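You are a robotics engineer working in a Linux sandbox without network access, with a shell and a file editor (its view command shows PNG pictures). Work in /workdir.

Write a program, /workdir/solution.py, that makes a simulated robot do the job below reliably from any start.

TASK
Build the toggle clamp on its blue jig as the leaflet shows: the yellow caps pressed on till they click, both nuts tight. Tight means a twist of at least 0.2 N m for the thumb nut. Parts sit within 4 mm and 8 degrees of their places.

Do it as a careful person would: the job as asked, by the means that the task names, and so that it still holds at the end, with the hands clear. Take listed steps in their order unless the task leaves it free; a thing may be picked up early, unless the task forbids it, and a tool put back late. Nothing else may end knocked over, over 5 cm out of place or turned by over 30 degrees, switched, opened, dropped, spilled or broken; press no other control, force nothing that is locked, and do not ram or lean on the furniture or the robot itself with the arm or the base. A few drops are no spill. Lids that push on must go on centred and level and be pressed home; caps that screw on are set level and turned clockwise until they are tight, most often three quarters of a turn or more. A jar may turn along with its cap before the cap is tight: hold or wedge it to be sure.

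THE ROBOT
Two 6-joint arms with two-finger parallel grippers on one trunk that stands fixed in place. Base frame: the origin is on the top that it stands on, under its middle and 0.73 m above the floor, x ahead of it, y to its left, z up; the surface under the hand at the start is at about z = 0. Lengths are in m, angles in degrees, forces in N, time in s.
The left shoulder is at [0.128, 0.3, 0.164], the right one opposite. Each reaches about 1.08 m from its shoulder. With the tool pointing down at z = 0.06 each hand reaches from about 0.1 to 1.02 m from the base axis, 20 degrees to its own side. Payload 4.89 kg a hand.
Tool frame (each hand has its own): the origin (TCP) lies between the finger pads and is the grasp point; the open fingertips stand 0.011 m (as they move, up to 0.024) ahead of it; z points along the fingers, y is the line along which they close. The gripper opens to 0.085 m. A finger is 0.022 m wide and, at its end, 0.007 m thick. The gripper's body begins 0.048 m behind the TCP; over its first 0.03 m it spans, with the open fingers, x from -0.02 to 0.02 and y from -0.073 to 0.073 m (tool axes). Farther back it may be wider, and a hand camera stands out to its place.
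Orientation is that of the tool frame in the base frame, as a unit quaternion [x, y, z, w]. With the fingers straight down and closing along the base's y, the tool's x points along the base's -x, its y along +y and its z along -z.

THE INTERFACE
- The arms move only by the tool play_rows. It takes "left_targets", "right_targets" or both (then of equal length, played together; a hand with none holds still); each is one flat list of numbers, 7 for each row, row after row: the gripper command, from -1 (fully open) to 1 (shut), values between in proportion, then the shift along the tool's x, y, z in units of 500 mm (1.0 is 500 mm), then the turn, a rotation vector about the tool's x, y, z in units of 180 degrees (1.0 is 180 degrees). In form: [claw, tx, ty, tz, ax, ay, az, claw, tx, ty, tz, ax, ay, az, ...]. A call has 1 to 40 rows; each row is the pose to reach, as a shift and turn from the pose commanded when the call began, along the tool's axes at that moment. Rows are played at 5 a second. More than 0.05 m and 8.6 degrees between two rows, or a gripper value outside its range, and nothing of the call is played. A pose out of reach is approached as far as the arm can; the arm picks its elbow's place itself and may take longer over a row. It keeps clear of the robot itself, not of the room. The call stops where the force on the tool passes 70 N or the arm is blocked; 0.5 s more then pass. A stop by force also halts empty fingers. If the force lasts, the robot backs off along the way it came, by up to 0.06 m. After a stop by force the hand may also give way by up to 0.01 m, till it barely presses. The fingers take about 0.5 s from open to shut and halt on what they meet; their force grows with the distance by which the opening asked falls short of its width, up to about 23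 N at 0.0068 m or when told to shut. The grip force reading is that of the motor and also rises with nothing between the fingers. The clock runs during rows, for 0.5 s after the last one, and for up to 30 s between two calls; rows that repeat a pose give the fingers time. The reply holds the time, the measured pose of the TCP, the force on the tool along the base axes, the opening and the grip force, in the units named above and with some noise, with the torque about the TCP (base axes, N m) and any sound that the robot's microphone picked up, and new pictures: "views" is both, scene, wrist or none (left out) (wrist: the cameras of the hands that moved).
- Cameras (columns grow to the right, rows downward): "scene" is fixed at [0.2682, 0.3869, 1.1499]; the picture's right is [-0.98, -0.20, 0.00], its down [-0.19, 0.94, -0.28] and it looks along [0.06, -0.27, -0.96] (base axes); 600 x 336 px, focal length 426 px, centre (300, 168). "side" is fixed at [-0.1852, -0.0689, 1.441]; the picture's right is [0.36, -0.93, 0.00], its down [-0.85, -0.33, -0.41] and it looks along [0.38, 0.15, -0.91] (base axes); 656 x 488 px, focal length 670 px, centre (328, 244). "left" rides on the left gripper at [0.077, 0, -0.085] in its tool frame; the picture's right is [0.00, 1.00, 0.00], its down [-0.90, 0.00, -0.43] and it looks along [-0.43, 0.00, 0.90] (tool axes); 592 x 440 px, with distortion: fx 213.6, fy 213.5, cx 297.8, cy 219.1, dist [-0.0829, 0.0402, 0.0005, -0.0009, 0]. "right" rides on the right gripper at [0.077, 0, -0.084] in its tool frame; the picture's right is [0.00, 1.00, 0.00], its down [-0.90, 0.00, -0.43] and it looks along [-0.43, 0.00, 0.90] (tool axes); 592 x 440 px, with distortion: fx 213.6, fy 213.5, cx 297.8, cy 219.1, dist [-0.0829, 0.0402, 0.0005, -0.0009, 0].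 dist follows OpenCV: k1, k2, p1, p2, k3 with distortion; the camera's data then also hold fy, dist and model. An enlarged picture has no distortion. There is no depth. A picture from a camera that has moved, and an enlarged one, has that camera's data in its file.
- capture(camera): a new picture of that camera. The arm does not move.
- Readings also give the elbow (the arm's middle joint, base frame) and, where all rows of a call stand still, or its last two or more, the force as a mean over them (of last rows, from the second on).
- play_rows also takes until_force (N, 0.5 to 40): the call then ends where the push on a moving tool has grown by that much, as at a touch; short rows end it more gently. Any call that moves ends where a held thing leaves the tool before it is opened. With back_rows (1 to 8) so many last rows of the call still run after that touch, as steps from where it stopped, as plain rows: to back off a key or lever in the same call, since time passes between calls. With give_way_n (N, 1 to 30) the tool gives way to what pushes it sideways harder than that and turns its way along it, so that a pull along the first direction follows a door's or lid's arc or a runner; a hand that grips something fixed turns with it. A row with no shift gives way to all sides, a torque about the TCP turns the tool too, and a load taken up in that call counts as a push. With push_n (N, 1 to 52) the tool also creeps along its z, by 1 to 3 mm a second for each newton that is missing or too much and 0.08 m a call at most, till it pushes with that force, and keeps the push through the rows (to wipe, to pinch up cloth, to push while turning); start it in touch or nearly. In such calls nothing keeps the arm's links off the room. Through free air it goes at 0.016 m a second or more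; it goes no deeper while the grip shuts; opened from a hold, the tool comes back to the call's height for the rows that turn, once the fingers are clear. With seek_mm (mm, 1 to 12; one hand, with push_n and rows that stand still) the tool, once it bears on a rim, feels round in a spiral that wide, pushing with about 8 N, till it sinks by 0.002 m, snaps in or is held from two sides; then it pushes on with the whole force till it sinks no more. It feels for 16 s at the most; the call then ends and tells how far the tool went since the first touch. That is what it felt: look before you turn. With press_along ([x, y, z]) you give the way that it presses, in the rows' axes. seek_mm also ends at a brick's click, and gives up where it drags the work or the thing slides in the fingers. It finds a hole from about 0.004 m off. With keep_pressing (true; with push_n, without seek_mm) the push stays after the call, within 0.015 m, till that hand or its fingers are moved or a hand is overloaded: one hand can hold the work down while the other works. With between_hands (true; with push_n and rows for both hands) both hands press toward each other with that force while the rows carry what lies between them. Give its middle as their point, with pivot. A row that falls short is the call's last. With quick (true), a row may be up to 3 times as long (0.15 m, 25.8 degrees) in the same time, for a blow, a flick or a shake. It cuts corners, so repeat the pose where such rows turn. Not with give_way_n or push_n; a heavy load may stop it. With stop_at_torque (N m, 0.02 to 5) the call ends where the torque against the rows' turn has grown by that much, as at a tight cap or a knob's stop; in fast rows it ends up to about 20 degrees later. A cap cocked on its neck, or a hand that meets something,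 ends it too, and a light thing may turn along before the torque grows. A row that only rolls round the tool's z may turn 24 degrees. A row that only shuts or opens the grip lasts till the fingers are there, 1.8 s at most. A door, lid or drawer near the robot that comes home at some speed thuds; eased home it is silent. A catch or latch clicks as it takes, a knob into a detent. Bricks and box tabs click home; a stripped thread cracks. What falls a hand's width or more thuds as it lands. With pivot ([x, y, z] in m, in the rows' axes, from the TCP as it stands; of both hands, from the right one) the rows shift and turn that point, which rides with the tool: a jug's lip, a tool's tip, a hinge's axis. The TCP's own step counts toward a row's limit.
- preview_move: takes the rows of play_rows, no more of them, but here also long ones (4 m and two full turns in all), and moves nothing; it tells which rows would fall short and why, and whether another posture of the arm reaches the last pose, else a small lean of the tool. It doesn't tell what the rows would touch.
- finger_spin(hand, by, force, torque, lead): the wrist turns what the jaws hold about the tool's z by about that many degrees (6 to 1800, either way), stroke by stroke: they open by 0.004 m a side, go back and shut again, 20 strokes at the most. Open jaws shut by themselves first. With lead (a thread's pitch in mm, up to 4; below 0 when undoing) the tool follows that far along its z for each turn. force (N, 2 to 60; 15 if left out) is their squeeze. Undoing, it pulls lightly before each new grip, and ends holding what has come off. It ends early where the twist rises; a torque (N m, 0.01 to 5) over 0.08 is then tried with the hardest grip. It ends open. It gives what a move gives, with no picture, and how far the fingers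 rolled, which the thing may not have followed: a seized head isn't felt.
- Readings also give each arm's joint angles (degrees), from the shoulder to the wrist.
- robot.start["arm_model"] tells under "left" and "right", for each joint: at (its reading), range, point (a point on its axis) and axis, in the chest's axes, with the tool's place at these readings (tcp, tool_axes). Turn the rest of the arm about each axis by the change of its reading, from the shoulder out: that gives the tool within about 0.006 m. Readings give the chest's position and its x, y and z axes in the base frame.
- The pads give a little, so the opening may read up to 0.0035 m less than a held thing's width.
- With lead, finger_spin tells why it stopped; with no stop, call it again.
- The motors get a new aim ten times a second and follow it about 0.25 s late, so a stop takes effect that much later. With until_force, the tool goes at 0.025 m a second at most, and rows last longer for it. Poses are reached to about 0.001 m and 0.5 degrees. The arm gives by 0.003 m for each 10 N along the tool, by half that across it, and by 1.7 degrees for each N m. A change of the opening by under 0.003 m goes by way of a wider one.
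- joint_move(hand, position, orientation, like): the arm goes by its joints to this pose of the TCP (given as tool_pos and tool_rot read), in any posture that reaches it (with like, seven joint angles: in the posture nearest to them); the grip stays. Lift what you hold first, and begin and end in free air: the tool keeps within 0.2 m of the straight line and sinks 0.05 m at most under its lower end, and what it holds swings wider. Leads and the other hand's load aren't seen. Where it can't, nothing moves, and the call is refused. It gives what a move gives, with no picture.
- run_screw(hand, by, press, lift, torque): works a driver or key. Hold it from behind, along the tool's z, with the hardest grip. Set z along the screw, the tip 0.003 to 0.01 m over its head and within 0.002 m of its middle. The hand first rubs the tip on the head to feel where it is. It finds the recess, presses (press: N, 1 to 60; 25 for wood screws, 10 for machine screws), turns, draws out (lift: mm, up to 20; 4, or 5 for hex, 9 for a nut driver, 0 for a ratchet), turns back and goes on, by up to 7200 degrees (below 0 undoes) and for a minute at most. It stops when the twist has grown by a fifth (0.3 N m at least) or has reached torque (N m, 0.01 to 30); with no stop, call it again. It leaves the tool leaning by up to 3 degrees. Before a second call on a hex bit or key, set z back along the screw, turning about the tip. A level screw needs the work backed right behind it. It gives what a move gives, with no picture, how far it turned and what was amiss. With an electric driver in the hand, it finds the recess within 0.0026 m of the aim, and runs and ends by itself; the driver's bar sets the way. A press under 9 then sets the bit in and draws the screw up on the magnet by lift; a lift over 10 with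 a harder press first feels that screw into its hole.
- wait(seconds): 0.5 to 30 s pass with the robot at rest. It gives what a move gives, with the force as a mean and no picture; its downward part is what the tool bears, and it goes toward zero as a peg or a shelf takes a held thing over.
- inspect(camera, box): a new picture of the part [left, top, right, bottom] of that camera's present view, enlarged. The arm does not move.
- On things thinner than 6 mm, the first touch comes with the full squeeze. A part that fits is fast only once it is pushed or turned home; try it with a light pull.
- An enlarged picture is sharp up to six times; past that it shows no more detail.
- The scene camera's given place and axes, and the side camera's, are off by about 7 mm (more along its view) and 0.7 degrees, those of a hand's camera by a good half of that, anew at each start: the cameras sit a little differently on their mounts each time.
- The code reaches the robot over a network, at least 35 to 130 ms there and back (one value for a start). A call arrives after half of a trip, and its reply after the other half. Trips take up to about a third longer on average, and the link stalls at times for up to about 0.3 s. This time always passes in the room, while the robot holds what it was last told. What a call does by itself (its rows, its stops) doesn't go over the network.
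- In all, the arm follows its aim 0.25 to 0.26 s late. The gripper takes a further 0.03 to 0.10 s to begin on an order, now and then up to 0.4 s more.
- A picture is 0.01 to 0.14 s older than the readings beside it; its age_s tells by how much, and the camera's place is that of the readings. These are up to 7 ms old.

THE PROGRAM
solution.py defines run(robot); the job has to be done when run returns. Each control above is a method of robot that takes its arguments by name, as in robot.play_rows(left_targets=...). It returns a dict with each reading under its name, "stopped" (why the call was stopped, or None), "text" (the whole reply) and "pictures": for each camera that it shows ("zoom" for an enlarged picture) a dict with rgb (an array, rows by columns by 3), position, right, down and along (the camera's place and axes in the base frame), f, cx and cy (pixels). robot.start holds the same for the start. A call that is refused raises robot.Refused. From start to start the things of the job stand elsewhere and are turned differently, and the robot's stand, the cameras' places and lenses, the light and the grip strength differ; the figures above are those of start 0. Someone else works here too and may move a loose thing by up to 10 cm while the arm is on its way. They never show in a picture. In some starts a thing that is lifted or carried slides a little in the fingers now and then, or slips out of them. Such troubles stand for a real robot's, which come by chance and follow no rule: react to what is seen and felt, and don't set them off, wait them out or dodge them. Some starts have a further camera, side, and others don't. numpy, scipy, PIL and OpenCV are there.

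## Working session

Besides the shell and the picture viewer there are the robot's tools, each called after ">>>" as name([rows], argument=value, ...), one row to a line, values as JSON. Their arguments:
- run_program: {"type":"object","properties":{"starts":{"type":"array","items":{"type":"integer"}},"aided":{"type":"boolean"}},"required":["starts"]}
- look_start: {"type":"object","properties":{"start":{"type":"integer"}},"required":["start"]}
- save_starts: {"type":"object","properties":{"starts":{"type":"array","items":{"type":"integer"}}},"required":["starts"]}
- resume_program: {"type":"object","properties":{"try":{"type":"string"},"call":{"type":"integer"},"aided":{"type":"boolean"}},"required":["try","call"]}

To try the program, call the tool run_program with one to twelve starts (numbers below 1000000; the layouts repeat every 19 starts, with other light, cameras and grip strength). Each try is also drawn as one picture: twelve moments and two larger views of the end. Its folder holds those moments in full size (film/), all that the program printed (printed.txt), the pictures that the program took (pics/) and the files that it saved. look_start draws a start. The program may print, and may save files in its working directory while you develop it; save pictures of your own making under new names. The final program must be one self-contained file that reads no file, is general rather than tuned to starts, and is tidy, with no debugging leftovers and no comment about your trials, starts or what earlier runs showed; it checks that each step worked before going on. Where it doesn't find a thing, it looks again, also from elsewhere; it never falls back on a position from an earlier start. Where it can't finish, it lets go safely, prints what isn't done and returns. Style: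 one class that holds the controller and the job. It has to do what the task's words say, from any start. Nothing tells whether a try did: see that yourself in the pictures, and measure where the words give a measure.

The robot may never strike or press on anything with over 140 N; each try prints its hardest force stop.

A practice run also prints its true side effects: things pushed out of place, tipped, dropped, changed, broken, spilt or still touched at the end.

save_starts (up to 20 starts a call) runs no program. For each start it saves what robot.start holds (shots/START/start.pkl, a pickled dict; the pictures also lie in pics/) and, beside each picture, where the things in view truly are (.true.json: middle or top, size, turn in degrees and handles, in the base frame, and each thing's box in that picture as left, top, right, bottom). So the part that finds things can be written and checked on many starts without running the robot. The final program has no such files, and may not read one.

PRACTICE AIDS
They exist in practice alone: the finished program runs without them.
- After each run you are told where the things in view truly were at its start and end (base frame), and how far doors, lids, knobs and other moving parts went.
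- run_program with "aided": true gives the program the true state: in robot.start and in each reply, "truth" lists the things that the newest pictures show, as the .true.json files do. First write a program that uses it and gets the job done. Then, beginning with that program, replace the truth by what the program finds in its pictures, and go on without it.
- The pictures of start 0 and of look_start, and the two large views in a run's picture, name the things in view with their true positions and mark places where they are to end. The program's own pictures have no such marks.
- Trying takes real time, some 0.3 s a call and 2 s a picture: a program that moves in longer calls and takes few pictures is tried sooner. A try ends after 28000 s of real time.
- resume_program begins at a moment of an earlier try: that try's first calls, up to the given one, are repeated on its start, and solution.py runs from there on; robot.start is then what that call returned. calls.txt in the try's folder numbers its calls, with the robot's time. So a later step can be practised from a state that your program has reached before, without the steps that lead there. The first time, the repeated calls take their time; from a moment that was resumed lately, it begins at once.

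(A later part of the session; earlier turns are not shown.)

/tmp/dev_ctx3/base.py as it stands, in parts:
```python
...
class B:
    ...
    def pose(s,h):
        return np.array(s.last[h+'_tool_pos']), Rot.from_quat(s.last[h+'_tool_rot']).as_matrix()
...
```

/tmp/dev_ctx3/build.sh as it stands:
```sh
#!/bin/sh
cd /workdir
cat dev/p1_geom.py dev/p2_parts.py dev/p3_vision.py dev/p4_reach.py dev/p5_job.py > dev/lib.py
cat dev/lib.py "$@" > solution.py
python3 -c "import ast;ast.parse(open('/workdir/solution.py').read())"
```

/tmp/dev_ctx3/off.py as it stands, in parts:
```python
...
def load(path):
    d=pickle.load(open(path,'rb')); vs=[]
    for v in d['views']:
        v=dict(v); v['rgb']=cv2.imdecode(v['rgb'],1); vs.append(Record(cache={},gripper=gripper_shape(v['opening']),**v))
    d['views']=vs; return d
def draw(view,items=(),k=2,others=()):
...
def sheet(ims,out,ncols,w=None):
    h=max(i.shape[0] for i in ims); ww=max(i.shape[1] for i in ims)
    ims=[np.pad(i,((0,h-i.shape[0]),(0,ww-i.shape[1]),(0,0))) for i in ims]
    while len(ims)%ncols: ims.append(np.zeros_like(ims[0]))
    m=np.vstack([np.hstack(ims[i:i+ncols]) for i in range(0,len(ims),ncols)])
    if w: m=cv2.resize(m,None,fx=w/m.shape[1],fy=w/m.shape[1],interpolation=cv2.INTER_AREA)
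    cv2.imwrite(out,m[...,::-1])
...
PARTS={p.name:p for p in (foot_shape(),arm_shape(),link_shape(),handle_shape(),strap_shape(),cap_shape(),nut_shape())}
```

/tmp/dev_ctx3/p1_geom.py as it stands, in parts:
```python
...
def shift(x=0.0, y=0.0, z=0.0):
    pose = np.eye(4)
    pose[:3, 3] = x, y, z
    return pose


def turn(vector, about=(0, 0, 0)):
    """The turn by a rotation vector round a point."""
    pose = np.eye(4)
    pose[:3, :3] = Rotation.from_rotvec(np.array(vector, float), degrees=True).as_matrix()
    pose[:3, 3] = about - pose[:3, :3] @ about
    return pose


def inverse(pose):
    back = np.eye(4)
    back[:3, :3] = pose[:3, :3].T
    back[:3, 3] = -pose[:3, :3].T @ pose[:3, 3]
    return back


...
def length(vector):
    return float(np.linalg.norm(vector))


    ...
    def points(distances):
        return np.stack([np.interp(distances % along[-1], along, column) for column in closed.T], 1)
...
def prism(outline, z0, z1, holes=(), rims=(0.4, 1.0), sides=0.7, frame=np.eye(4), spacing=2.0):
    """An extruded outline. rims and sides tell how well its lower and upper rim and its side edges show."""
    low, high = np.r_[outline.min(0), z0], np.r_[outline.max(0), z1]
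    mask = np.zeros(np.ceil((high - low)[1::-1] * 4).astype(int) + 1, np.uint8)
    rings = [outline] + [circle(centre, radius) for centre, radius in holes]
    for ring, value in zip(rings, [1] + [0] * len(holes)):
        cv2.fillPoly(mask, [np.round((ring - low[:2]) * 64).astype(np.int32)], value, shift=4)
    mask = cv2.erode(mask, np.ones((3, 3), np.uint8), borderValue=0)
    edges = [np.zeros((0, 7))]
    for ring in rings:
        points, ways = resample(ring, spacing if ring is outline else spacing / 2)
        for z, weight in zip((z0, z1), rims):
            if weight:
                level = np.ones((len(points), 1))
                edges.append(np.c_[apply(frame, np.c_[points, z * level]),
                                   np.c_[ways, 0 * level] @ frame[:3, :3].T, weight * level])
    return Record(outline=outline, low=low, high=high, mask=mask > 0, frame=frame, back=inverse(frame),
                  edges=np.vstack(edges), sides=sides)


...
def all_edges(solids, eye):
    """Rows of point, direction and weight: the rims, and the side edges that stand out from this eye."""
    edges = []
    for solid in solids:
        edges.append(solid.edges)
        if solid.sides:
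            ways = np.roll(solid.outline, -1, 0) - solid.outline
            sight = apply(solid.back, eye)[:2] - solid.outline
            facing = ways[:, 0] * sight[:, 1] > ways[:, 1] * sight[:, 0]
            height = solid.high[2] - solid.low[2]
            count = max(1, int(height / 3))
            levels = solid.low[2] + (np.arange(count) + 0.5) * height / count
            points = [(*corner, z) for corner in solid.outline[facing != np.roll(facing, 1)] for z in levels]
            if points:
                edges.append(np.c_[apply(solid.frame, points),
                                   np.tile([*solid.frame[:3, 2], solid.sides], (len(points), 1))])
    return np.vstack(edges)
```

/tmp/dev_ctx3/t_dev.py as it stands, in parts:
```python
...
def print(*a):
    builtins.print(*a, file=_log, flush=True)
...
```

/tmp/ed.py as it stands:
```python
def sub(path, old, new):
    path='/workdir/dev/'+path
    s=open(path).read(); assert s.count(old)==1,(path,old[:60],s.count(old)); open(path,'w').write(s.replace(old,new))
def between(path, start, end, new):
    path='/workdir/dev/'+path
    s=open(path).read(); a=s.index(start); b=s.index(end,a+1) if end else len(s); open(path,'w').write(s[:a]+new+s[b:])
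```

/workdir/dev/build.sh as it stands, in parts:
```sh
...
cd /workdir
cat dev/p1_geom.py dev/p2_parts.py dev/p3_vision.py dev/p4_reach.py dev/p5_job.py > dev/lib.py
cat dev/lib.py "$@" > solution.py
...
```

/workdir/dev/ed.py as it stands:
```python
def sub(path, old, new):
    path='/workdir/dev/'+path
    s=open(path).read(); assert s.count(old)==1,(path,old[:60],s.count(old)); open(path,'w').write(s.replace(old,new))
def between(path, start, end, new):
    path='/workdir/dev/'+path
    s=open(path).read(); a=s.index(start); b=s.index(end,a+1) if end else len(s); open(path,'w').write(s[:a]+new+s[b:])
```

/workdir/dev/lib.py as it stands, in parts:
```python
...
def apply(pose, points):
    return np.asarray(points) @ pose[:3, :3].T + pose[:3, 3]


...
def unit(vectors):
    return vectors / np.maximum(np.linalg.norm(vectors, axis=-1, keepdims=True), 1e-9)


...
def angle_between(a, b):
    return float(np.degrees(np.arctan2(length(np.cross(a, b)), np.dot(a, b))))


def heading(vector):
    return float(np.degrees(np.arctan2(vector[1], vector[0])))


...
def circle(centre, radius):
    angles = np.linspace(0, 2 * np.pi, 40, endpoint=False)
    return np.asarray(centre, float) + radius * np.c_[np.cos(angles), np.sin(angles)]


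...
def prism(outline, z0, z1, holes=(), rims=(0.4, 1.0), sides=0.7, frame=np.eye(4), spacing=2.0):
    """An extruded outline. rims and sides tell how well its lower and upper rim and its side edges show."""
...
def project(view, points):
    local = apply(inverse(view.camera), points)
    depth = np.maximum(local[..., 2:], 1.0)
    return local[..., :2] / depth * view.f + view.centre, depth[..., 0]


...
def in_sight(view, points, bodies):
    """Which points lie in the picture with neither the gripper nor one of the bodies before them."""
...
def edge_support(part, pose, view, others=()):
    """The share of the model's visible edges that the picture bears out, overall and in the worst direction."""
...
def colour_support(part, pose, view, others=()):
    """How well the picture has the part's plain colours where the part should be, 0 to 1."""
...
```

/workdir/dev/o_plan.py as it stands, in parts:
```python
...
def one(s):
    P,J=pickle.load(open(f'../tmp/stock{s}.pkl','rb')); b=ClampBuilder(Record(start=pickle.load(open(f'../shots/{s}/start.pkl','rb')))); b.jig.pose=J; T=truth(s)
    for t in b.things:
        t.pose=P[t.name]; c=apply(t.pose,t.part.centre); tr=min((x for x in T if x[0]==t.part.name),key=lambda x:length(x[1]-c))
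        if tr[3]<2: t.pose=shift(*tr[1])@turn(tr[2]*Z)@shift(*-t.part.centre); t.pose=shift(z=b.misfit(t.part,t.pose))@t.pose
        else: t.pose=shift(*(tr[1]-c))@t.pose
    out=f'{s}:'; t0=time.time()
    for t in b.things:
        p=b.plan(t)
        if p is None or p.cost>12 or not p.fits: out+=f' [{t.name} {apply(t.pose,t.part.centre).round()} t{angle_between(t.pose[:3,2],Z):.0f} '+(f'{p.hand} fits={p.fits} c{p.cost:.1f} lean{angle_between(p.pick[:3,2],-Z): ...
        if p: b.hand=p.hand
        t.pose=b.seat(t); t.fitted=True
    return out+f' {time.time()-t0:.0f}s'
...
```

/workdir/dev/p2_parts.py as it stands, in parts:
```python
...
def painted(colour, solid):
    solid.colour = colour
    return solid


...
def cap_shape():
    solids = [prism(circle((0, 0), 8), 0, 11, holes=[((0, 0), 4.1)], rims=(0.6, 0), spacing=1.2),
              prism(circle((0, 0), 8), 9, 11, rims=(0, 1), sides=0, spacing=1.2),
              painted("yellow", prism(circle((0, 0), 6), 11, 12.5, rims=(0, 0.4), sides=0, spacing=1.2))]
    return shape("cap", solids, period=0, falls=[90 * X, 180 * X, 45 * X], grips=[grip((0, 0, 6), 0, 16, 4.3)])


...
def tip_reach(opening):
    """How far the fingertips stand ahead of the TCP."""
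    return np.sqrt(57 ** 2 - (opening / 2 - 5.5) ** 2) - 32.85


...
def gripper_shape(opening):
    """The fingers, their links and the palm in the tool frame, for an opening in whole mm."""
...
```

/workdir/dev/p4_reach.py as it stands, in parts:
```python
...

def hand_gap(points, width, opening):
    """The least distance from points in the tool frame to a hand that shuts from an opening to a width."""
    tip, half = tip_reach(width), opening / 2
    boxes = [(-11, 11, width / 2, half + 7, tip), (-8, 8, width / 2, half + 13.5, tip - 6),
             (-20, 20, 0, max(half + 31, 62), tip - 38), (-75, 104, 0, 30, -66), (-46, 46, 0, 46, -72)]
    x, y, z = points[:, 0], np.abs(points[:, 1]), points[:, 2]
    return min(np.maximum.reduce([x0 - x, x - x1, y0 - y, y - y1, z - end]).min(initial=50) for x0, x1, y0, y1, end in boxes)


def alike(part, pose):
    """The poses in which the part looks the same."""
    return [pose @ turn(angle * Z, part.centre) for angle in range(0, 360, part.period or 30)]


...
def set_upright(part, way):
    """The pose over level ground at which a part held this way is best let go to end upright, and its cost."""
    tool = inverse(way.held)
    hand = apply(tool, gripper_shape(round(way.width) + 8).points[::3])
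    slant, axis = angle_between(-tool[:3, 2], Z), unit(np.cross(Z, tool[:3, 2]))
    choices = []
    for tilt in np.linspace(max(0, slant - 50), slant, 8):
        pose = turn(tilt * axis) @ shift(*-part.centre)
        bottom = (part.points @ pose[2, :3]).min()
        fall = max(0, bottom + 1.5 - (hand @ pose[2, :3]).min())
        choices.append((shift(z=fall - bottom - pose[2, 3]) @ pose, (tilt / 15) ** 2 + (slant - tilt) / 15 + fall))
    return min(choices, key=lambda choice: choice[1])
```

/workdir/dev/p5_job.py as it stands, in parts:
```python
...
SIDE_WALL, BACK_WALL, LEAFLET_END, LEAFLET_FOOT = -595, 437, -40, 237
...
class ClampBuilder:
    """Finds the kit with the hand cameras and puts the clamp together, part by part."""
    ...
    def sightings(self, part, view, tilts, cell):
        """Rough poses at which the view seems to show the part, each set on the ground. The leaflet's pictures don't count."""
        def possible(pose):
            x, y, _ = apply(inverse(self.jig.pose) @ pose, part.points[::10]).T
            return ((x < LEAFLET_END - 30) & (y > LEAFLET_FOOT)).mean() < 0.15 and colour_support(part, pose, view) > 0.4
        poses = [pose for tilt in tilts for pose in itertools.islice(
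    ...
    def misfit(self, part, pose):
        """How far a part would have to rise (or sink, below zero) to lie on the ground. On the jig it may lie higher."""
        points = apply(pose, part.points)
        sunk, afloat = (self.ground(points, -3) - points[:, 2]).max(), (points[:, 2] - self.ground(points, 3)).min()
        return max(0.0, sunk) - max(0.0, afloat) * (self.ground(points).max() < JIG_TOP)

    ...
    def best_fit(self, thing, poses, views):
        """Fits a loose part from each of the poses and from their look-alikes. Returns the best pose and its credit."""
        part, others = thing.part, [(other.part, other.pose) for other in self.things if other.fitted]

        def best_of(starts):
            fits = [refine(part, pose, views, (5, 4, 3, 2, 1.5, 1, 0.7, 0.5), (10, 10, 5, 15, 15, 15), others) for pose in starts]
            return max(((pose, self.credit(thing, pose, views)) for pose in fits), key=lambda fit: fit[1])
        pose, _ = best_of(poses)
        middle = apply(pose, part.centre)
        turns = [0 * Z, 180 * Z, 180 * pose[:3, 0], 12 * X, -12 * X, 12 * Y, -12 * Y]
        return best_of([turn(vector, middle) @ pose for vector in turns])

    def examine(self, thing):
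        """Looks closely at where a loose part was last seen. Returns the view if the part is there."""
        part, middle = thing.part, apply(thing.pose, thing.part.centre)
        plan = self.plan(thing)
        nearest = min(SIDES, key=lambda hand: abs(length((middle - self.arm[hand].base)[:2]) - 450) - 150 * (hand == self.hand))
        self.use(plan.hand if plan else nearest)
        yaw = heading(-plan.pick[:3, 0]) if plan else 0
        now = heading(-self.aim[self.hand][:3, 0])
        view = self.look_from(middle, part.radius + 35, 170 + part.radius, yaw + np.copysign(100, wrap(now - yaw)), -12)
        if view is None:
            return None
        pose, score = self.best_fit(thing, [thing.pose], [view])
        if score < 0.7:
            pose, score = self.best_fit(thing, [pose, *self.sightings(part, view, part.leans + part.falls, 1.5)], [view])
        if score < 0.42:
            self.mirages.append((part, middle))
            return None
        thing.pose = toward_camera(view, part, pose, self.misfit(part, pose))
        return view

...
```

```bash
cd /workdir; grep -n "== right cap" runs/018_start12/log.txt; sed -n '/== right cap/,$p' runs/018_start12/log.txt | cut -c1-170; echo; sed -n '/== link/,$p' runs/018_start0/log.txt | cut -c1-150 | head -32
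```

```text
39:[157] t=284.3 real=548 == right cap
[157] t=284.3 real=548 == right cap
   [163] fit v35 examine right cap 1 [ 194.6 -369.6    7.3] y-10.4 t3.7 0.48 [0.49]
   [163] fit v35 examine right cap 11 [ 194.9 -369.5    8. ] y171.3 t6.3 0.46 [0.47]
   [167] fit v36 pick right cap 1 [ 195.  -370.3    6.2] y164.9 t15.6 0.38 [0.43 0.44]
   [171] fit v37 examine right cap 1 [ 195.7 -369.3    7.2] y-179.7 t6.2 0.45 [0.45]
   [171] fit v37 examine right cap 11 [ 195.7 -369.5    8.5] y-167.2 t6.4 0.47 [0.47]
   [175] fit v38 pick right cap 1 [ 195.  -369.7    6.8] y-159.9 t10.0 0.46 [0.38 0.57]
   [178] fit v39 pick right cap 1 [ 194.7 -369.4    7.6] y-161.3 t6.9 0.39 [0.38 0.36 0.46]
   [182] grasp right cap left fits True cost 21.1 yaw 170 lean 12 w 15.8 True
   [186] load v40 True 0.59 [ 5.88  0.15 -2.58] [-0.83 -3.77  0.21] w 15.8
   [189] SEEK , tilt: [-10.4, 61.3]
   [190] insert right cap False calls 3 [-0.15  2.87  7.78] [0.1, -1.0, 2.7]
   [194] load v41 True 0.55 [ 0.9   0.07 -1.82] [ 1.17  1.71 -0.28] w 15.8
   [197] SEEK , tilt: [-10.4, 61.3]
   [198] insert right cap False calls 3 [4.49 2.66 8.92] [0.1, -1.2, 1.2]
   [202] load v42 True 0.56 [ 1.14 -0.08 -2.41] [ 1.82  3.13 -0.46] w 15.8
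   [208] PUT DOWN right cap [ 283.4 -270.1   16.2] y90.8 t0.0
   [211] fit v43 examine right cap 1 [ 283.3 -272.9   18.1] y87.5 t21.0 0.45 [0.45]
   [211] fit v43 examine right cap 11 [ 283.8 -273.1   18.7] y-118.4 t29.1 0.44 [0.44]
   [214] fit v44 pick right cap 1 [ 283.1 -272.8   17.6] y-112.4 t15.9 0.33 [0.41 0.25]
   [218] fit v45 examine right cap 1 [ 282.8 -274.1   16.7] y-118.6 t16.8 0.46 [0.47]
   [218] fit v45 examine right cap 11 [ 282.4 -275.1   19.4] y-117.4 t18.5 0.50 [0.5]
   [221] fit v46 pick right cap 1 [ 284.  -272.6   14.8] y65.8 t16.2 0.30 [0.41 0.47]
   [224] fit v47 examine right cap 1 [ 283.3 -272.6   19. ] y-116.0 t16.3 0.40 [0.4]
   [224] fit v47 examine right cap 11 [ 282.1 -272.9   19.3] y68.0 t14.0 0.44 [0.45]
   [227] fit v48 pick right cap 1 [ 283.  -273.2   19.2] y55.6 t22.4 0.39 [0.42 0.36]
   [230] fit v49 examine right cap 1 [ 282.1 -275.    20.2] y73.4 t13.0 0.47 [0.49]
   [230] fit v49 examine right cap 11 [ 283.6 -273.5   18.8] y77.7 t21.2 0.50 [0.5]
   [234] fit v50 pick right cap 1 [ 283.3 -273.1   18.2] y76.5 t17.9 0.43 [0.48 0.38]
   [237] fit v51 examine right cap 1 [ 282.4 -273.5   18.1] y-104.9 t14.8 0.43 [0.43]
   [237] fit v51 examine right cap 11 [ 282.1 -273.4   18.8] y5.7 t13.5 0.44 [0.44]
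   [240] fit v52 pick right cap 1 [ 283.  -274.    16.6] y-175.8 t12.5 0.32 [0.33 0.34]
   [243] fit v53 examine right cap 1 [ 282.2 -274.8   19.6] y-3.4 t18.8 0.49 [0.49]
   [243] fit v53 examine right cap 11 [ 282.2 -274.8   19.7] y-4.8 t18.8 0.49 [0.5]
   [246] fit v54 pick right cap 1 [ 283.1 -273.6   16.7] y172.4 t6.9 0.40 [0.42 0.39]
   [249] fit v55 pick right cap 1 [ 282.9 -273.8   17.1] y175.4 t8.2 0.42 [0.32 0.47 0.48]
   [253] grasp right cap left fits True cost 4.8 yaw 85 lean 8 w 18.9 True
   [256] load v56 True 0.46 [-0.56 -0.76 -1.33] [ 0.19 -7.67 -0.02] w 18.9
   [259] SEEK , tilt: [-10.4, 61.3] | stopped in row 3 (left hand): it sank and bears again, or is held from two sides; the commanded pose is now the measured one
   [259] STOP play_rows stopped in row 3 (left hand): it sank and bears again, or is held from two sides; the commanded pose is now th
   [260] insert right cap True calls 3 [ 1.75 -0.27 -0.77] [-0.5, 0.6, 2.0]
   [267] load v57 True 0.44 [5.44 0.04 5.45] [  0.69 -22.77   0.67] w 15.9
   [269] insert right cap True calls 1 [-0.43 -0.1   0.27] [-0.7, -0.8, 5.3]
   [276] load v58 True 0.49 [ 3.07  0.91 -1.17] [-1.19 -9.51 -0.66] w 15.7
   [284] PUT DOWN right cap [ 283.4 -270.1   16.2] y-180.0 t0.0
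Stopped: the right cap could not be fitted.
Not done: right cap, strap, left nut, right nut.
end 289 638.3 1192

[122] t=203.3 real=408 == link
   [125] fit v23 examine link 1 [185.3 390.8  15.6] y-57.8 t0.3 0.90 [0.9]
   [129] fit v24 pick link 1 [185.3 390.8  15.3] y-57.8 t0.1 0.89 [0.89 0.88]
   [133] grasp link right fits False cost 21.7 yaw 152 lean 30 w 7.6 True
   [136] load v25 True 0.87 [-0.21 -0.16 -0.02] [-0.77  0.02 -0.25] w 7.6
   [142] PUT DOWN link [283.1 380.   25.4] y-60.3 t0.0
   [147] fit v26 examine link 1 [284.1 377.6  25.3] y-58.5 t0.1 0.86 [0.86]
   [152] fit v27 pick link 1 [283.9 377.7  24.9] y-58.5 t0.1 0.86 [0.85 0.89]
   [156] grasp link right fits True cost 6.1 yaw 49 lean 0 w 18.3 True
   [158] STOP play_rows stopped in row 8 (right hand): the held thing left the tool; the commanded pose is now the measured one
   [158] LOST link [314.3 273.4 110.6] [316.  274.8  25.4] y-67.8 t0.4
   [161] fit v28 examine link 1 [315.4 275.3  22.3] y-68.4 t9.3 0.00 [0.]
   [161] fit v28 examine link 9 [222.8 304.7  20.7] y-163.8 t106.6 0.62 [0.62]
   [165] fit v29 pick link 1 [222.7 308.   20.4] y166.3 t106.6 0.25 [0.5 0. ]
   [170] travel failed right [224.95 290.38 145.99] -81 [220.4 290.4 149.6] play
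   [173] fit v30 examine link 1 [224.8 310.1  18.4] y155.5 t99.9 0.00 [0.]
   [173] fit v30 examine link 11 [220.5 165.9  24.2] y162.4 t8.6 0.35 [0.41]
   [180] fit v32 examine link 1 [255.5 364.8  18.4] y-141.2 t90.4 0.90 [0.9]
   [184] fit v33 pick link 1 [255.5 364.7  19.7] y-140.7 t90.2 0.74 [0.7  0.81]
   [187] fit v34 pick link 1 [255.5 364.7  19.4] y-140.5 t90.1 0.77 [0.75 0.76 0.8 ]
   [190] fit v35 pick link 1 [255.8 364.4  18.9] y-139.7 t89.9 0.86 [0.86 0.84 0.87]
   [194] grasp link right fits False cost 27.3 yaw -50 lean 0 w 61.8 True
   [199] load v36 True 0.87 [-0.04  0.07 -0.28] [-0.48  0.14  0.09] w 61.8
Stopped: there is no place to put the link down.
   [202] load v37 True 0.87 [-0.    0.    0.01] [0.01 0.   0.  ] w 61.8
The hands are not clear: there is no place to put the link down.
Not done: link, handle, left cap, right cap, strap, left nut, right nut.
end 202 398.3 723
```

```bash
cd /workdir/dev; python3 - <<'E'
from off import *
d=load('../runs/018_start12/views.pkl'); ims=[]
for i in (35,36,37,38,40,43,44,45,49,56):
    v=d['views'][i]; p=v.fits[-1][1]; c=project(v,apply(p,PARTS['cap'].centre))[0].astype(int)
    for ov in (0,1):
        im=np.pad(draw(v,[(PARTS['cap'],p)]*ov,k=2),((150,150),(150,150),(0,0))); ims.append(im[2*c[1]:2*c[1]+300,2*c[0]:2*c[0]+300].copy())
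    cv2.putText(ims[-2],f'{i}',(5,18),0,0.6,(255,0,0),2)
sheet(ims[0:10:2]+ims[1:10:2]+ims[10::2]+ims[11::2],'../tmp/a.png',5)
E
```

```text
(no output)
```

View /workdir/tmp/a.png

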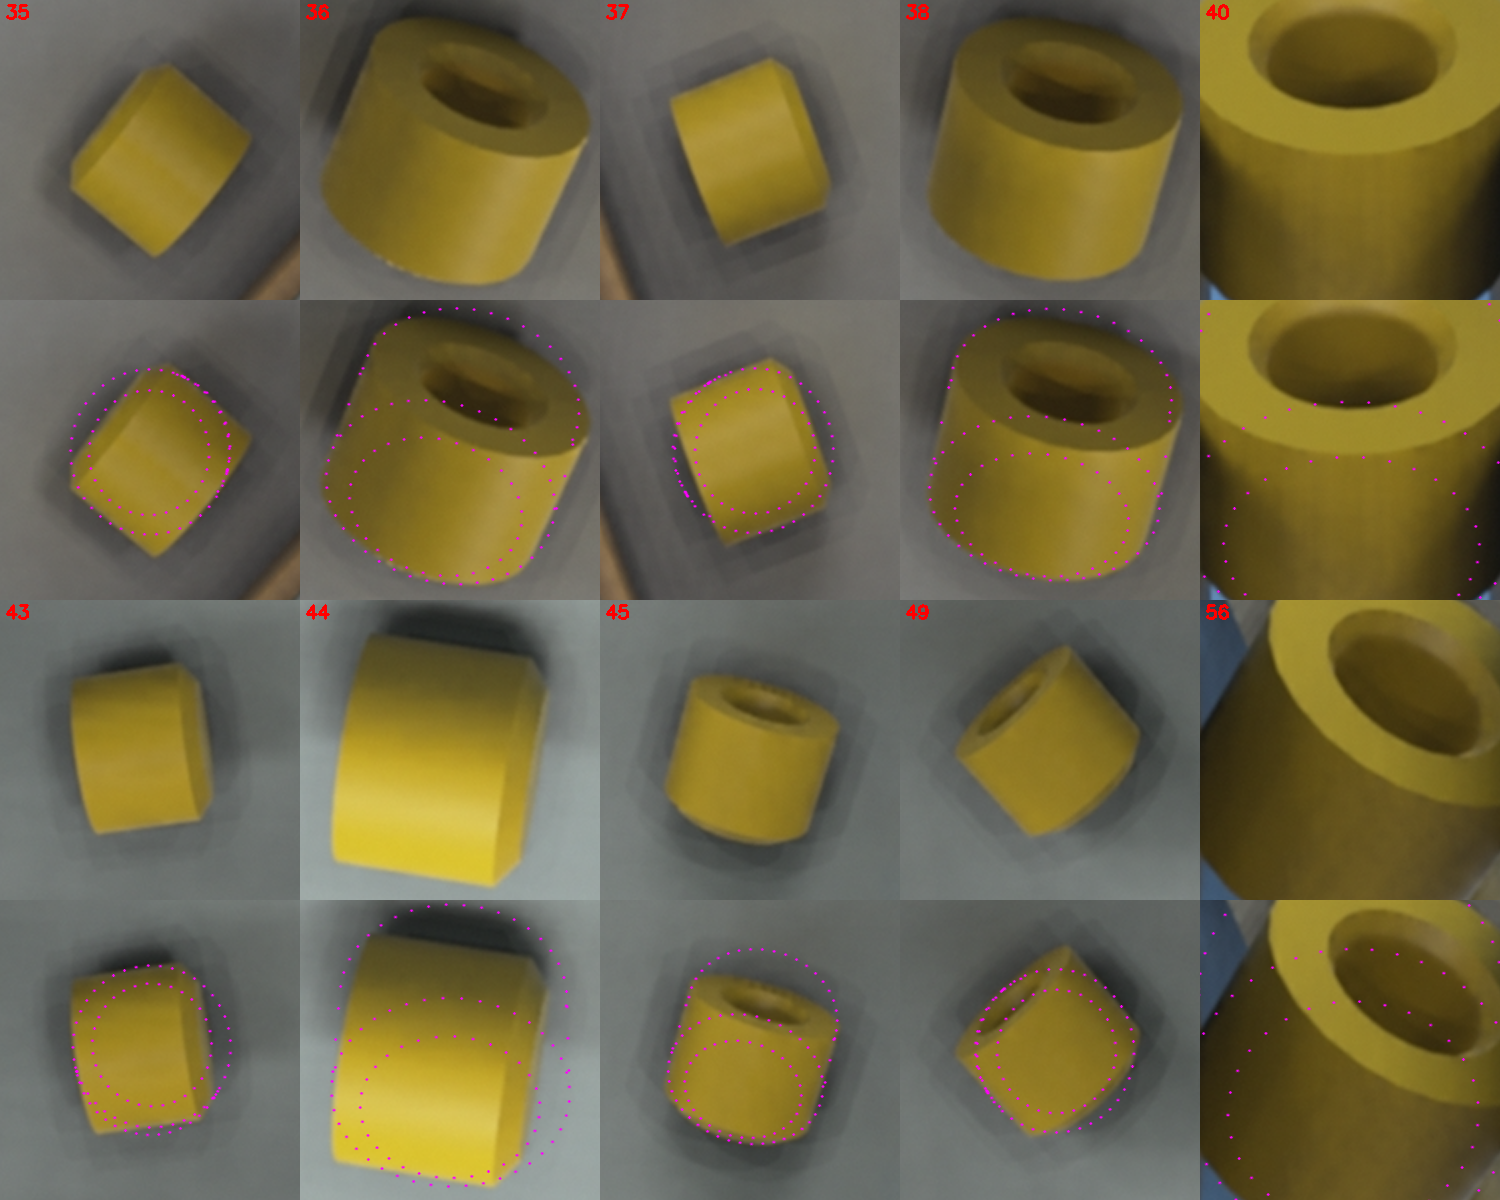

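```bash
cd /workdir/dev; cat > o_refit.py <<'E'
# o_refit.py RUN name idx,idx : what examine would fit in these views
from off import *
run,name=sys.argv[1:3]; d=load(f'../runs/{run}/views.pkl'); s=int(run.split('start')[1].split('_')[0])%19
b=ClampBuilder(Record(start=pickle.load(open(f'../shots/{s}/start.pkl','rb')))); b.jig.pose=d['jig']; t=b.named[name]; part=t.part; ims=[]
for i in map(int,sys.argv[3].split(',')):
    v=d['views'][i]; t0=time.time(); sg=b.sightings(part,v,part.leans+part.falls,1.5); t1=time.time()
    p,k=b.best_fit(t,sg,[v]) if sg else (np.eye(4),0)
    print(i,len(sg),[round(angle_between(q[:3,2],Z)) for q in sg],apply(p,part.centre),f'tilt {angle_between(p[:3,2],Z):.0f} axis {heading(p[:3,2]):.0f} k {k:.2f} edge {edge_support(part,p,v):.2f} col {colour_support(part,p,v):.2f} misfit {b.misfit(part,p):.1f}',f'{t1-t0:.1f}+{time.time()-t1:.1f}s')
    c=project(v,apply(p,part.centre))[0].astype(int).clip(0,(591,439)); im=np.pad(draw(v,[(part,p)],k=1),((150,150),(150,150),(0,0))); ims.append(im[c[1]:c[1]+300,c[0]:c[0]+300].copy())
sheet(ims,'../tmp/a.png',5)
E
export OMP_NUM_THREADS=1; python3 o_refit.py 018_start12 "right cap" 35,37,43; python3 - <<'E'
from ed import *
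sub('p2_parts.py','''              prism(circle((0, 0), 8), 9, 11, rims=(0, 1), sides=0, spacing=1.2),
              painted("yellow", prism(circle((0, 0), 6), 11, 12.5, rims=(0, 0.4), sides=0, spacing=1.2))]''',
'''              painted("yellow", prism(circle((0, 0), 8), 1, 11, rims=(0, 1), sides=0, spacing=1.2)),
              prism(circle((0, 0), 6), 11, 12.5, rims=(0, 0.4), sides=0, spacing=1.2)]''')
E
./build.sh; python3 o_refit.py 018_start12 "right cap" 35,36,37,38,43,44,45,47,49,51
```

```text
35 10 [0, 0, 0, 0, 90, 90, 180, 180, 45, 45] [ 194.82 -369.44    7.45] tilt 6 axis 169 k 0.47 edge 0.47 col 1.00 misfit -0.4 0.2+0.4s
37 10 [0, 0, 0, 0, 90, 90, 180, 180, 45, 45] [ 195.64 -369.47    8.02] tilt 5 axis -132 k 0.43 edge 0.44 col 1.00 misfit -1.1 0.2+0.4s
43 10 [0, 0, 0, 0, 90, 90, 180, 180, 45, 45] [ 283.82 -273.06   18.67] tilt 29 axis 137 k 0.44 edge 0.44 col 1.00 misfit 0.7 0.2+0.4s
35 10 [0, 0, 0, 0, 90, 90, 180, 180, 45, 45] [ 208.6  -314.78   15.49] tilt 102 axis -180 k 0.56 edge 0.56 col 1.00 misfit 0.0 0.2+0.4s
36 10 [0, 0, 0, 0, 90, 90, 180, 180, 45, 45] [ 196.24 -369.7     8.05] tilt 21 axis 128 k 0.53 edge 0.53 col 1.00 misfit 0.7 0.1+0.4s
37 10 [0, 0, 0, 0, 90, 90, 180, 180, 45, 45] [ 195.64 -369.47    8.02] tilt 5 axis -132 k 0.43 edge 0.44 col 1.00 misfit -1.1 0.2+0.4s
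38 10 [0, 0, 0, 0, 90, 90, 180, 180, 45, 45] [ 195.13 -369.6     6.99] tilt 10 axis 175 k 0.57 edge 0.57 col 1.00 misfit 0.6 0.1+0.4s
43 10 [0, 0, 0, 0, 90, 90, 180, 180, 45, 45] [ 283.5  -273.6    17.22] tilt 88 axis 60 k 0.76 edge 0.76 col 1.00 misfit 0.9 0.2+0.4s
44 10 [0, 0, 0, 0, 90, 90, 180, 180, 45, 45] [ 359.87 -277.44   17.6 ] tilt 162 axis 152 k 0.48 edge 0.60 col 0.80 misfit 0.2 0.2+0.4s
45 10 [0, 0, 0, 0, 90, 90, 180, 180, 45, 45] [ 282.45 -274.82   18.71] tilt 19 axis 43 k 0.49 edge 0.49 col 1.00 misfit -0.2 0.2+0.4s
47 10 [0, 0, 0, 0, 90, 90, 180, 180, 45, 45] [ 281.18 -271.35   23.96] tilt 100 axis 169 k 0.36 edge 0.42 col 1.00 misfit -5.3 0.2+0.4s
49 10 [0, 0, 0, 0, 90, 90, 180, 180, 45, 45] [ 283.96 -273.37   16.78] tilt 88 axis 60 k 0.70 edge 0.70 col 1.00 misfit 1.4 0.2+0.4s
51 10 [0, 0, 0, 0, 90, 90, 180, 180, 45, 45] [ 364.46 -284.21   20.78] tilt 13 axis 36 k 0.45 edge 0.48 col 1.00 misfit -2.9 0.2+0.4s
```

View /workdir/tmp/a.png

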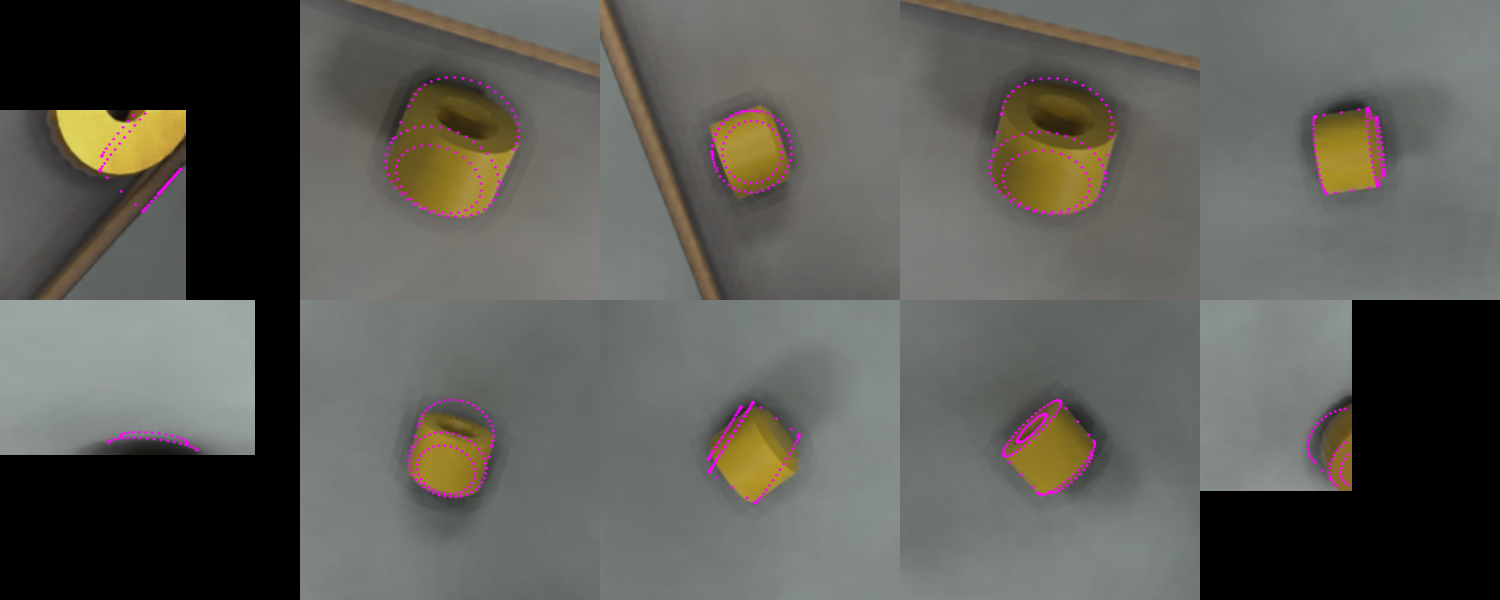

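```bash
cd /workdir/dev; export OMP_NUM_THREADS=1; python3 - <<'E'
from ed import *
sub('p1_geom.py','edges=np.vstack(edges), sides=sides)','edges=np.vstack(edges), sides=sides, spacing=spacing)')
sub('p1_geom.py','count = max(1, int(height / 3))','count = max(1, int(height / solid.spacing / 1.5))')
sub('p2_parts.py','holes=[((0, 0), 4.1)], rims=(0.6, 0), spacing=1.2)','holes=[((0, 0), 4.1)], rims=(0.6, 0), sides=1, spacing=1.2)')
between('p5_job.py','        pose, _ = best_of(poses)','    def examine','''        pose, score = best_of(poses)
        middle = apply(pose, part.centre)
        turns = [0 * Z, 180 * Z, 180 * pose[:3, 0], 12 * X, -12 * X, 12 * Y, -12 * Y]
        starts = [turn(vector, middle) @ pose for vector in turns]
        if part.period == 0 and score < 0.72:
            starts += [shift(*middle) @ turn(yaw * Z) @ turn(tilt) @ shift(*-part.centre)
                       for tilt in part.leans + part.falls for yaw in range(0, 360, 30 if length(tilt) % 180 else 360)]
        return best_of(starts)

''')
sub('p5_job.py','''            x, y, _ = apply(inverse(self.jig.pose) @ pose, part.points[::10]).T
            return ((x < LEAFLET_END - 30) & (y > LEAFLET_FOOT)).mean() < 0.15 and colour_support(part, pose, view) > 0.4''',
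'''            points = apply(pose, part.points[::1 + len(part.points) // 60])
            x, y, _ = apply(inverse(self.jig.pose), points).T
            return (((x < LEAFLET_END - 30) & (y > LEAFLET_FOOT)).mean() < 0.15 and in_sight(view, points, ()).mean() > 0.6
                    and colour_support(part, pose, view) > 0.4)''')
between('p4_reach.py','def hand_gap','\n\ndef alike','''def hand_boxes(width, opening):
    """Half of a hand that shuts from an opening to a width, as boxes: from x, to x, from y, to y and up to z."""
    tip, half = tip_reach(width), opening / 2
    return [(-11, 11, width / 2, half + 7, tip), (-8, 8, width / 2, half + 13.5, tip - 6),
            (-20, 20, 0, max(half + 31, 62), tip - 38), (-75, 104, 0, 30, -66), (-46, 46, 0, 46, -72)]


def hand_gap(points, width, opening):
    """The least distance from points in the tool frame to the hand."""
    x, y, z = points[:, 0], np.abs(points[:, 1]), points[:, 2]
    return min(np.maximum.reduce([x0 - x, x - x1, y0 - y, y - y1, z - end]).min(initial=50)
               for x0, x1, y0, y1, end in hand_boxes(width, opening))
''')
sub('p4_reach.py','''    hand = apply(tool, gripper_shape(round(way.width) + 8).points[::3])
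''','''    hand = apply(tool, [(x, y, end) for x0, x1, _, y1, end in hand_boxes(way.width, way.width + 12)
                        for x in (x0, x1) for y in (y1, -y1)])
''')
E
./build.sh; python3 o_refit.py 018_start12 "right cap" 35,36,37,38,43,44,45,47,49,51; cat o_right.py
```

```text
35 8 [0, 0, 90, 90, 180, 180, 45, 45] [ 195.44 -369.59    8.21] tilt 91 axis -179 k 0.74 edge 0.74 col 1.00 misfit -0.2 0.2+1.1s
36 4 [0, 90, 180, 45] [ 194.77 -370.2     6.55] tilt 91 axis -177 k 0.70 edge 0.71 col 1.00 misfit 1.5 0.3+1.0s
37 7 [0, 90, 90, 180, 180, 45, 45] [ 195.31 -369.33    8.44] tilt 90 axis -179 k 0.81 edge 0.81 col 1.00 misfit -0.5 0.2+1.0s
38 5 [0, 90, 180, 45, 45] [ 195.1  -369.62    7.18] tilt 90 axis -178 k 0.71 edge 0.72 col 1.00 misfit 0.8 0.3+1.1s
43 4 [0, 90, 180, 45] [ 283.52 -273.61   17.21] tilt 88 axis 60 k 0.78 edge 0.78 col 1.00 misfit 1.0 0.4+0.9s
44 5 [0, 90, 180, 180, 45] [ 281.34 -273.13   19.43] tilt 97 axis -120 k 0.29 edge 0.48 col 0.61 misfit -1.0 0.3+1.0s
45 4 [0, 90, 180, 45] [ 283.36 -272.88   16.4 ] tilt 88 axis 61 k 0.67 edge 0.68 col 1.00 misfit 1.7 0.4+1.0s
47 4 [0, 90, 180, 45] [ 283.58 -273.9    16.59] tilt 88 axis 60 k 0.80 edge 0.82 col 1.00 misfit 1.6 0.4+0.9s
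49 4 [0, 90, 180, 45] [ 283.95 -273.37   16.8 ] tilt 88 axis 60 k 0.71 edge 0.72 col 1.00 misfit 1.4 0.4+1.1s
51 6 [0, 0, 90, 180, 45, 45] [ 283.41 -273.97   16.99] tilt 88 axis 60 k 0.81 edge 0.82 col 1.00 misfit 1.2 0.5+1.0s
from off import *
s=1
d=load(f'../tmp/survey{s}.pkl'); b=ClampBuilder(Record(start=pickle.load(open(f'../shots/{s}/start.pkl','rb')))); b.jig.pose=d['jig']
for t in b.things:
    for rest in t.part.rests[1:]:
        if t.name.startswith('right'): break
        p=shift(400,-200,0)@turn(35*Z)@rest@shift(*-t.part.centre); p=shift(z=10-apply(p,t.part.points)[:,2].min())@p; t.pose=p
        t0=time.time(); pl=b.plan(t)
        if pl:
            way=Record(held=inverse(pl.pick)@p,width=pl.width); q,c=set_upright(t.part,way)
            print(t.name,rotation_vector(rest).round(),pl.hand,pl.fits,round(pl.cost,1),'w',pl.width,'lean',round(angle_between(pl.pick[:3,2],-Z)),'-> tilt',round(angle_between(q[:3,2],Z)),'lean',round(angle_between((q@inverse(way.held))[:3,2],-Z)),'fall',apply(q,t.part.points)[:,2].min().round(1),f'{time.time()-t0:.1f}s')
        else: print(t.name,rotation_vector(rest).round(),None,f'{time.time()-t0:.1f}s')
    t.pose=b.seat(t); t.fitted=True
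```

```bash
cd /workdir/dev; export OMP_NUM_THREADS=1; grep -h "LOST\|PUT DOWN" ../runs/018_start{8,13,16,11,12}/log.txt | cut -c1-120; cat > o_rests.py <<'E'
from off import *
rng=np.random.default_rng(0)
for name,part in PARTS.items():
    lo,hi=part.points.min(0),part.points.max(0); P=rng.uniform(lo,hi,(200000,3)); ins=np.zeros(len(P),bool)
    for s in part.solids:
        q=apply(s.back,P); ok=((q>=s.low)&(q<s.high)).all(1); c=((q[ok,:2]-s.low[:2])*4).astype(int); t=ok.copy(); t[ok]=s.mask[c[:,1],c[:,0]]; ins|=t
    com=P[ins].mean(0)
    from scipy.spatial import ConvexHull
    H=np.vstack([apply(s.frame,np.c_[np.tile(s.outline,(2,1)),np.repeat([s.low[2],s.high[2]],len(s.outline))]) for s in part.solids]); H=H[ConvexHull(H).vertices]-com
    U=unit(rng.normal(size=(1500,3)))
    for step in np.r_[np.full(150,0.02),np.geomspace(0.02,0.0005,60)]:
        r=H[(U@H.T).argmin(1)]; g=r-U*(r*U).sum(1)[:,None]; U=unit(U+step*unit(g))
    if part.period==0: U=np.c_[np.zeros(len(U)),np.hypot(U[:,0],U[:,1]),U[:,2]]
    out=[]
    while len(U)>15:
        near=U@U.T>0.995; i=near.sum(1).argmax()
        if near[i].sum()<15: break
        u=unit(U[near[i]].mean(0)); out.append(f'{(unit(np.cross(u,Z)+1e-7*X)*angle_between(u,Z)).round()[:2]} p{near[i].sum()/15:.0f} h{-(H@u).min():.0f}'); U=U[~near[i]]
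    print(name,com.round(),*out,sep=' | ')
E
python3 o_rests.py
```

```text
   [73] PUT DOWN foot [ 463.6 -179.8   32.5] y29.9 t0.0
   [136] PUT DOWN link [282.6 319.9  25.3] y90.0 t0.0
   [116] PUT DOWN link [283.2 290.3  25.3] y120.3 t0.0
   [270] PUT DOWN right nut [ 282.9 -149.7   17. ] y-180.0 t0.0
   [101] PUT DOWN foot [282.7 219.9  32.5] y-90.0 t0.0
   [208] PUT DOWN right cap [ 283.4 -270.1   16.2] y90.8 t0.0
   [284] PUT DOWN right cap [ 283.4 -270.1   16.2] y-180.0 t0.0
foot | [ 38. -21.   8.] | [ 0. -0.] p34 h9 | [157.  -0.] p17 h26 | [-103.    0.] p16 h32 | [90.  0.] p15 h21 | [-18. 106.] p3 h53 | [-0. 90.] p2 h53 | [ -18. -106.] p2 h54 | [ -0. -90.] p1 h54 | [67. -0.] p1 h23
arm | [-29.  33.   6.] | [ 0. -0.] p36 h6 | [139. -73.] p18 h15 | [   3. -171.] p13 h16 | [-98.  43.] p6 h27 | [ 82. -39.] p5 h26 | [-82.  37.] p4 h27 | [-156.  -57.] p2 h20 | [-10.   4.] p1 h11 | [-142.   27.] p1 h25
link | [68. 24.  7.] | [-27.  86.] p28 h9 | [ 27. -87.] p27 h9 | [-0.  0.] p22 h7 | [156.  33.] p3 h17 | [-30. 101.] p2 h10 | [108. 114.] p2 h17 | [ 31. -99.] p1 h10 | [  5. -15.] p1 h9 | [ -6. 133.] p1 h15
handle | [88. 69.  7.] | [0. 0.] p28 h5 | [131. 122.] p25 h5 | [67. 60.] p11 h13 | [-72. -52.] p7 h16 | [10.  9.] p3 h8 | [120. 108.] p2 h9 | [-140.  -96.] p2 h8 | [-33. -24.] p2 h14 | [-118.  -84.] p2 h13 | [-59. -42.] p2 h17 | [-94. -68.] p2 h16 | [-11.  -8.] p2 h8 | [-21. -15.] p2 h11 | [-49. -35.] p1 h16 | [-79. -57.] p1 h16 | [-128.  -90.] p1 h11 | [-108.  -78.] p1 h15
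strap | [38.  0. 12.] | [180.  -1.] p21 h5 | [-86.  -0.] p18 h9 | [87. -0.] p17 h10 | [0. 0.] p14 h12 | [-158.    0.] p2 h8 | [152.  -0.] p2 h9 | [-171.   -0.] p2 h6 | [-125.   -0.] p2 h11 | [-140.    0.] p2 h10 | [105.  -0.] p2 h11 | [135.   0.] p1 h10 | [76.  0.] p1 h11 | [-69.  -0.] p1 h12 | [-42.  -0.] p1 h14 | [-23.   0.] p1 h14 | [-96.  -0.] p1 h10 | [-112.    0.] p1 h11 | [119.  -0.] p1 h11 | [166.  -0.] p1 h7 | [62.  0.] p1 h13
cap | [0. 0. 6.] | [90.  0.] p54 h8 | [180.   0.] p25 h6 | [0. 0.] p21 h6
nut | [0. 0. 8.] | [90.  0.] p37 h13 | [0. 0.] p32 h8 | [180.   0.] p31 h6
```

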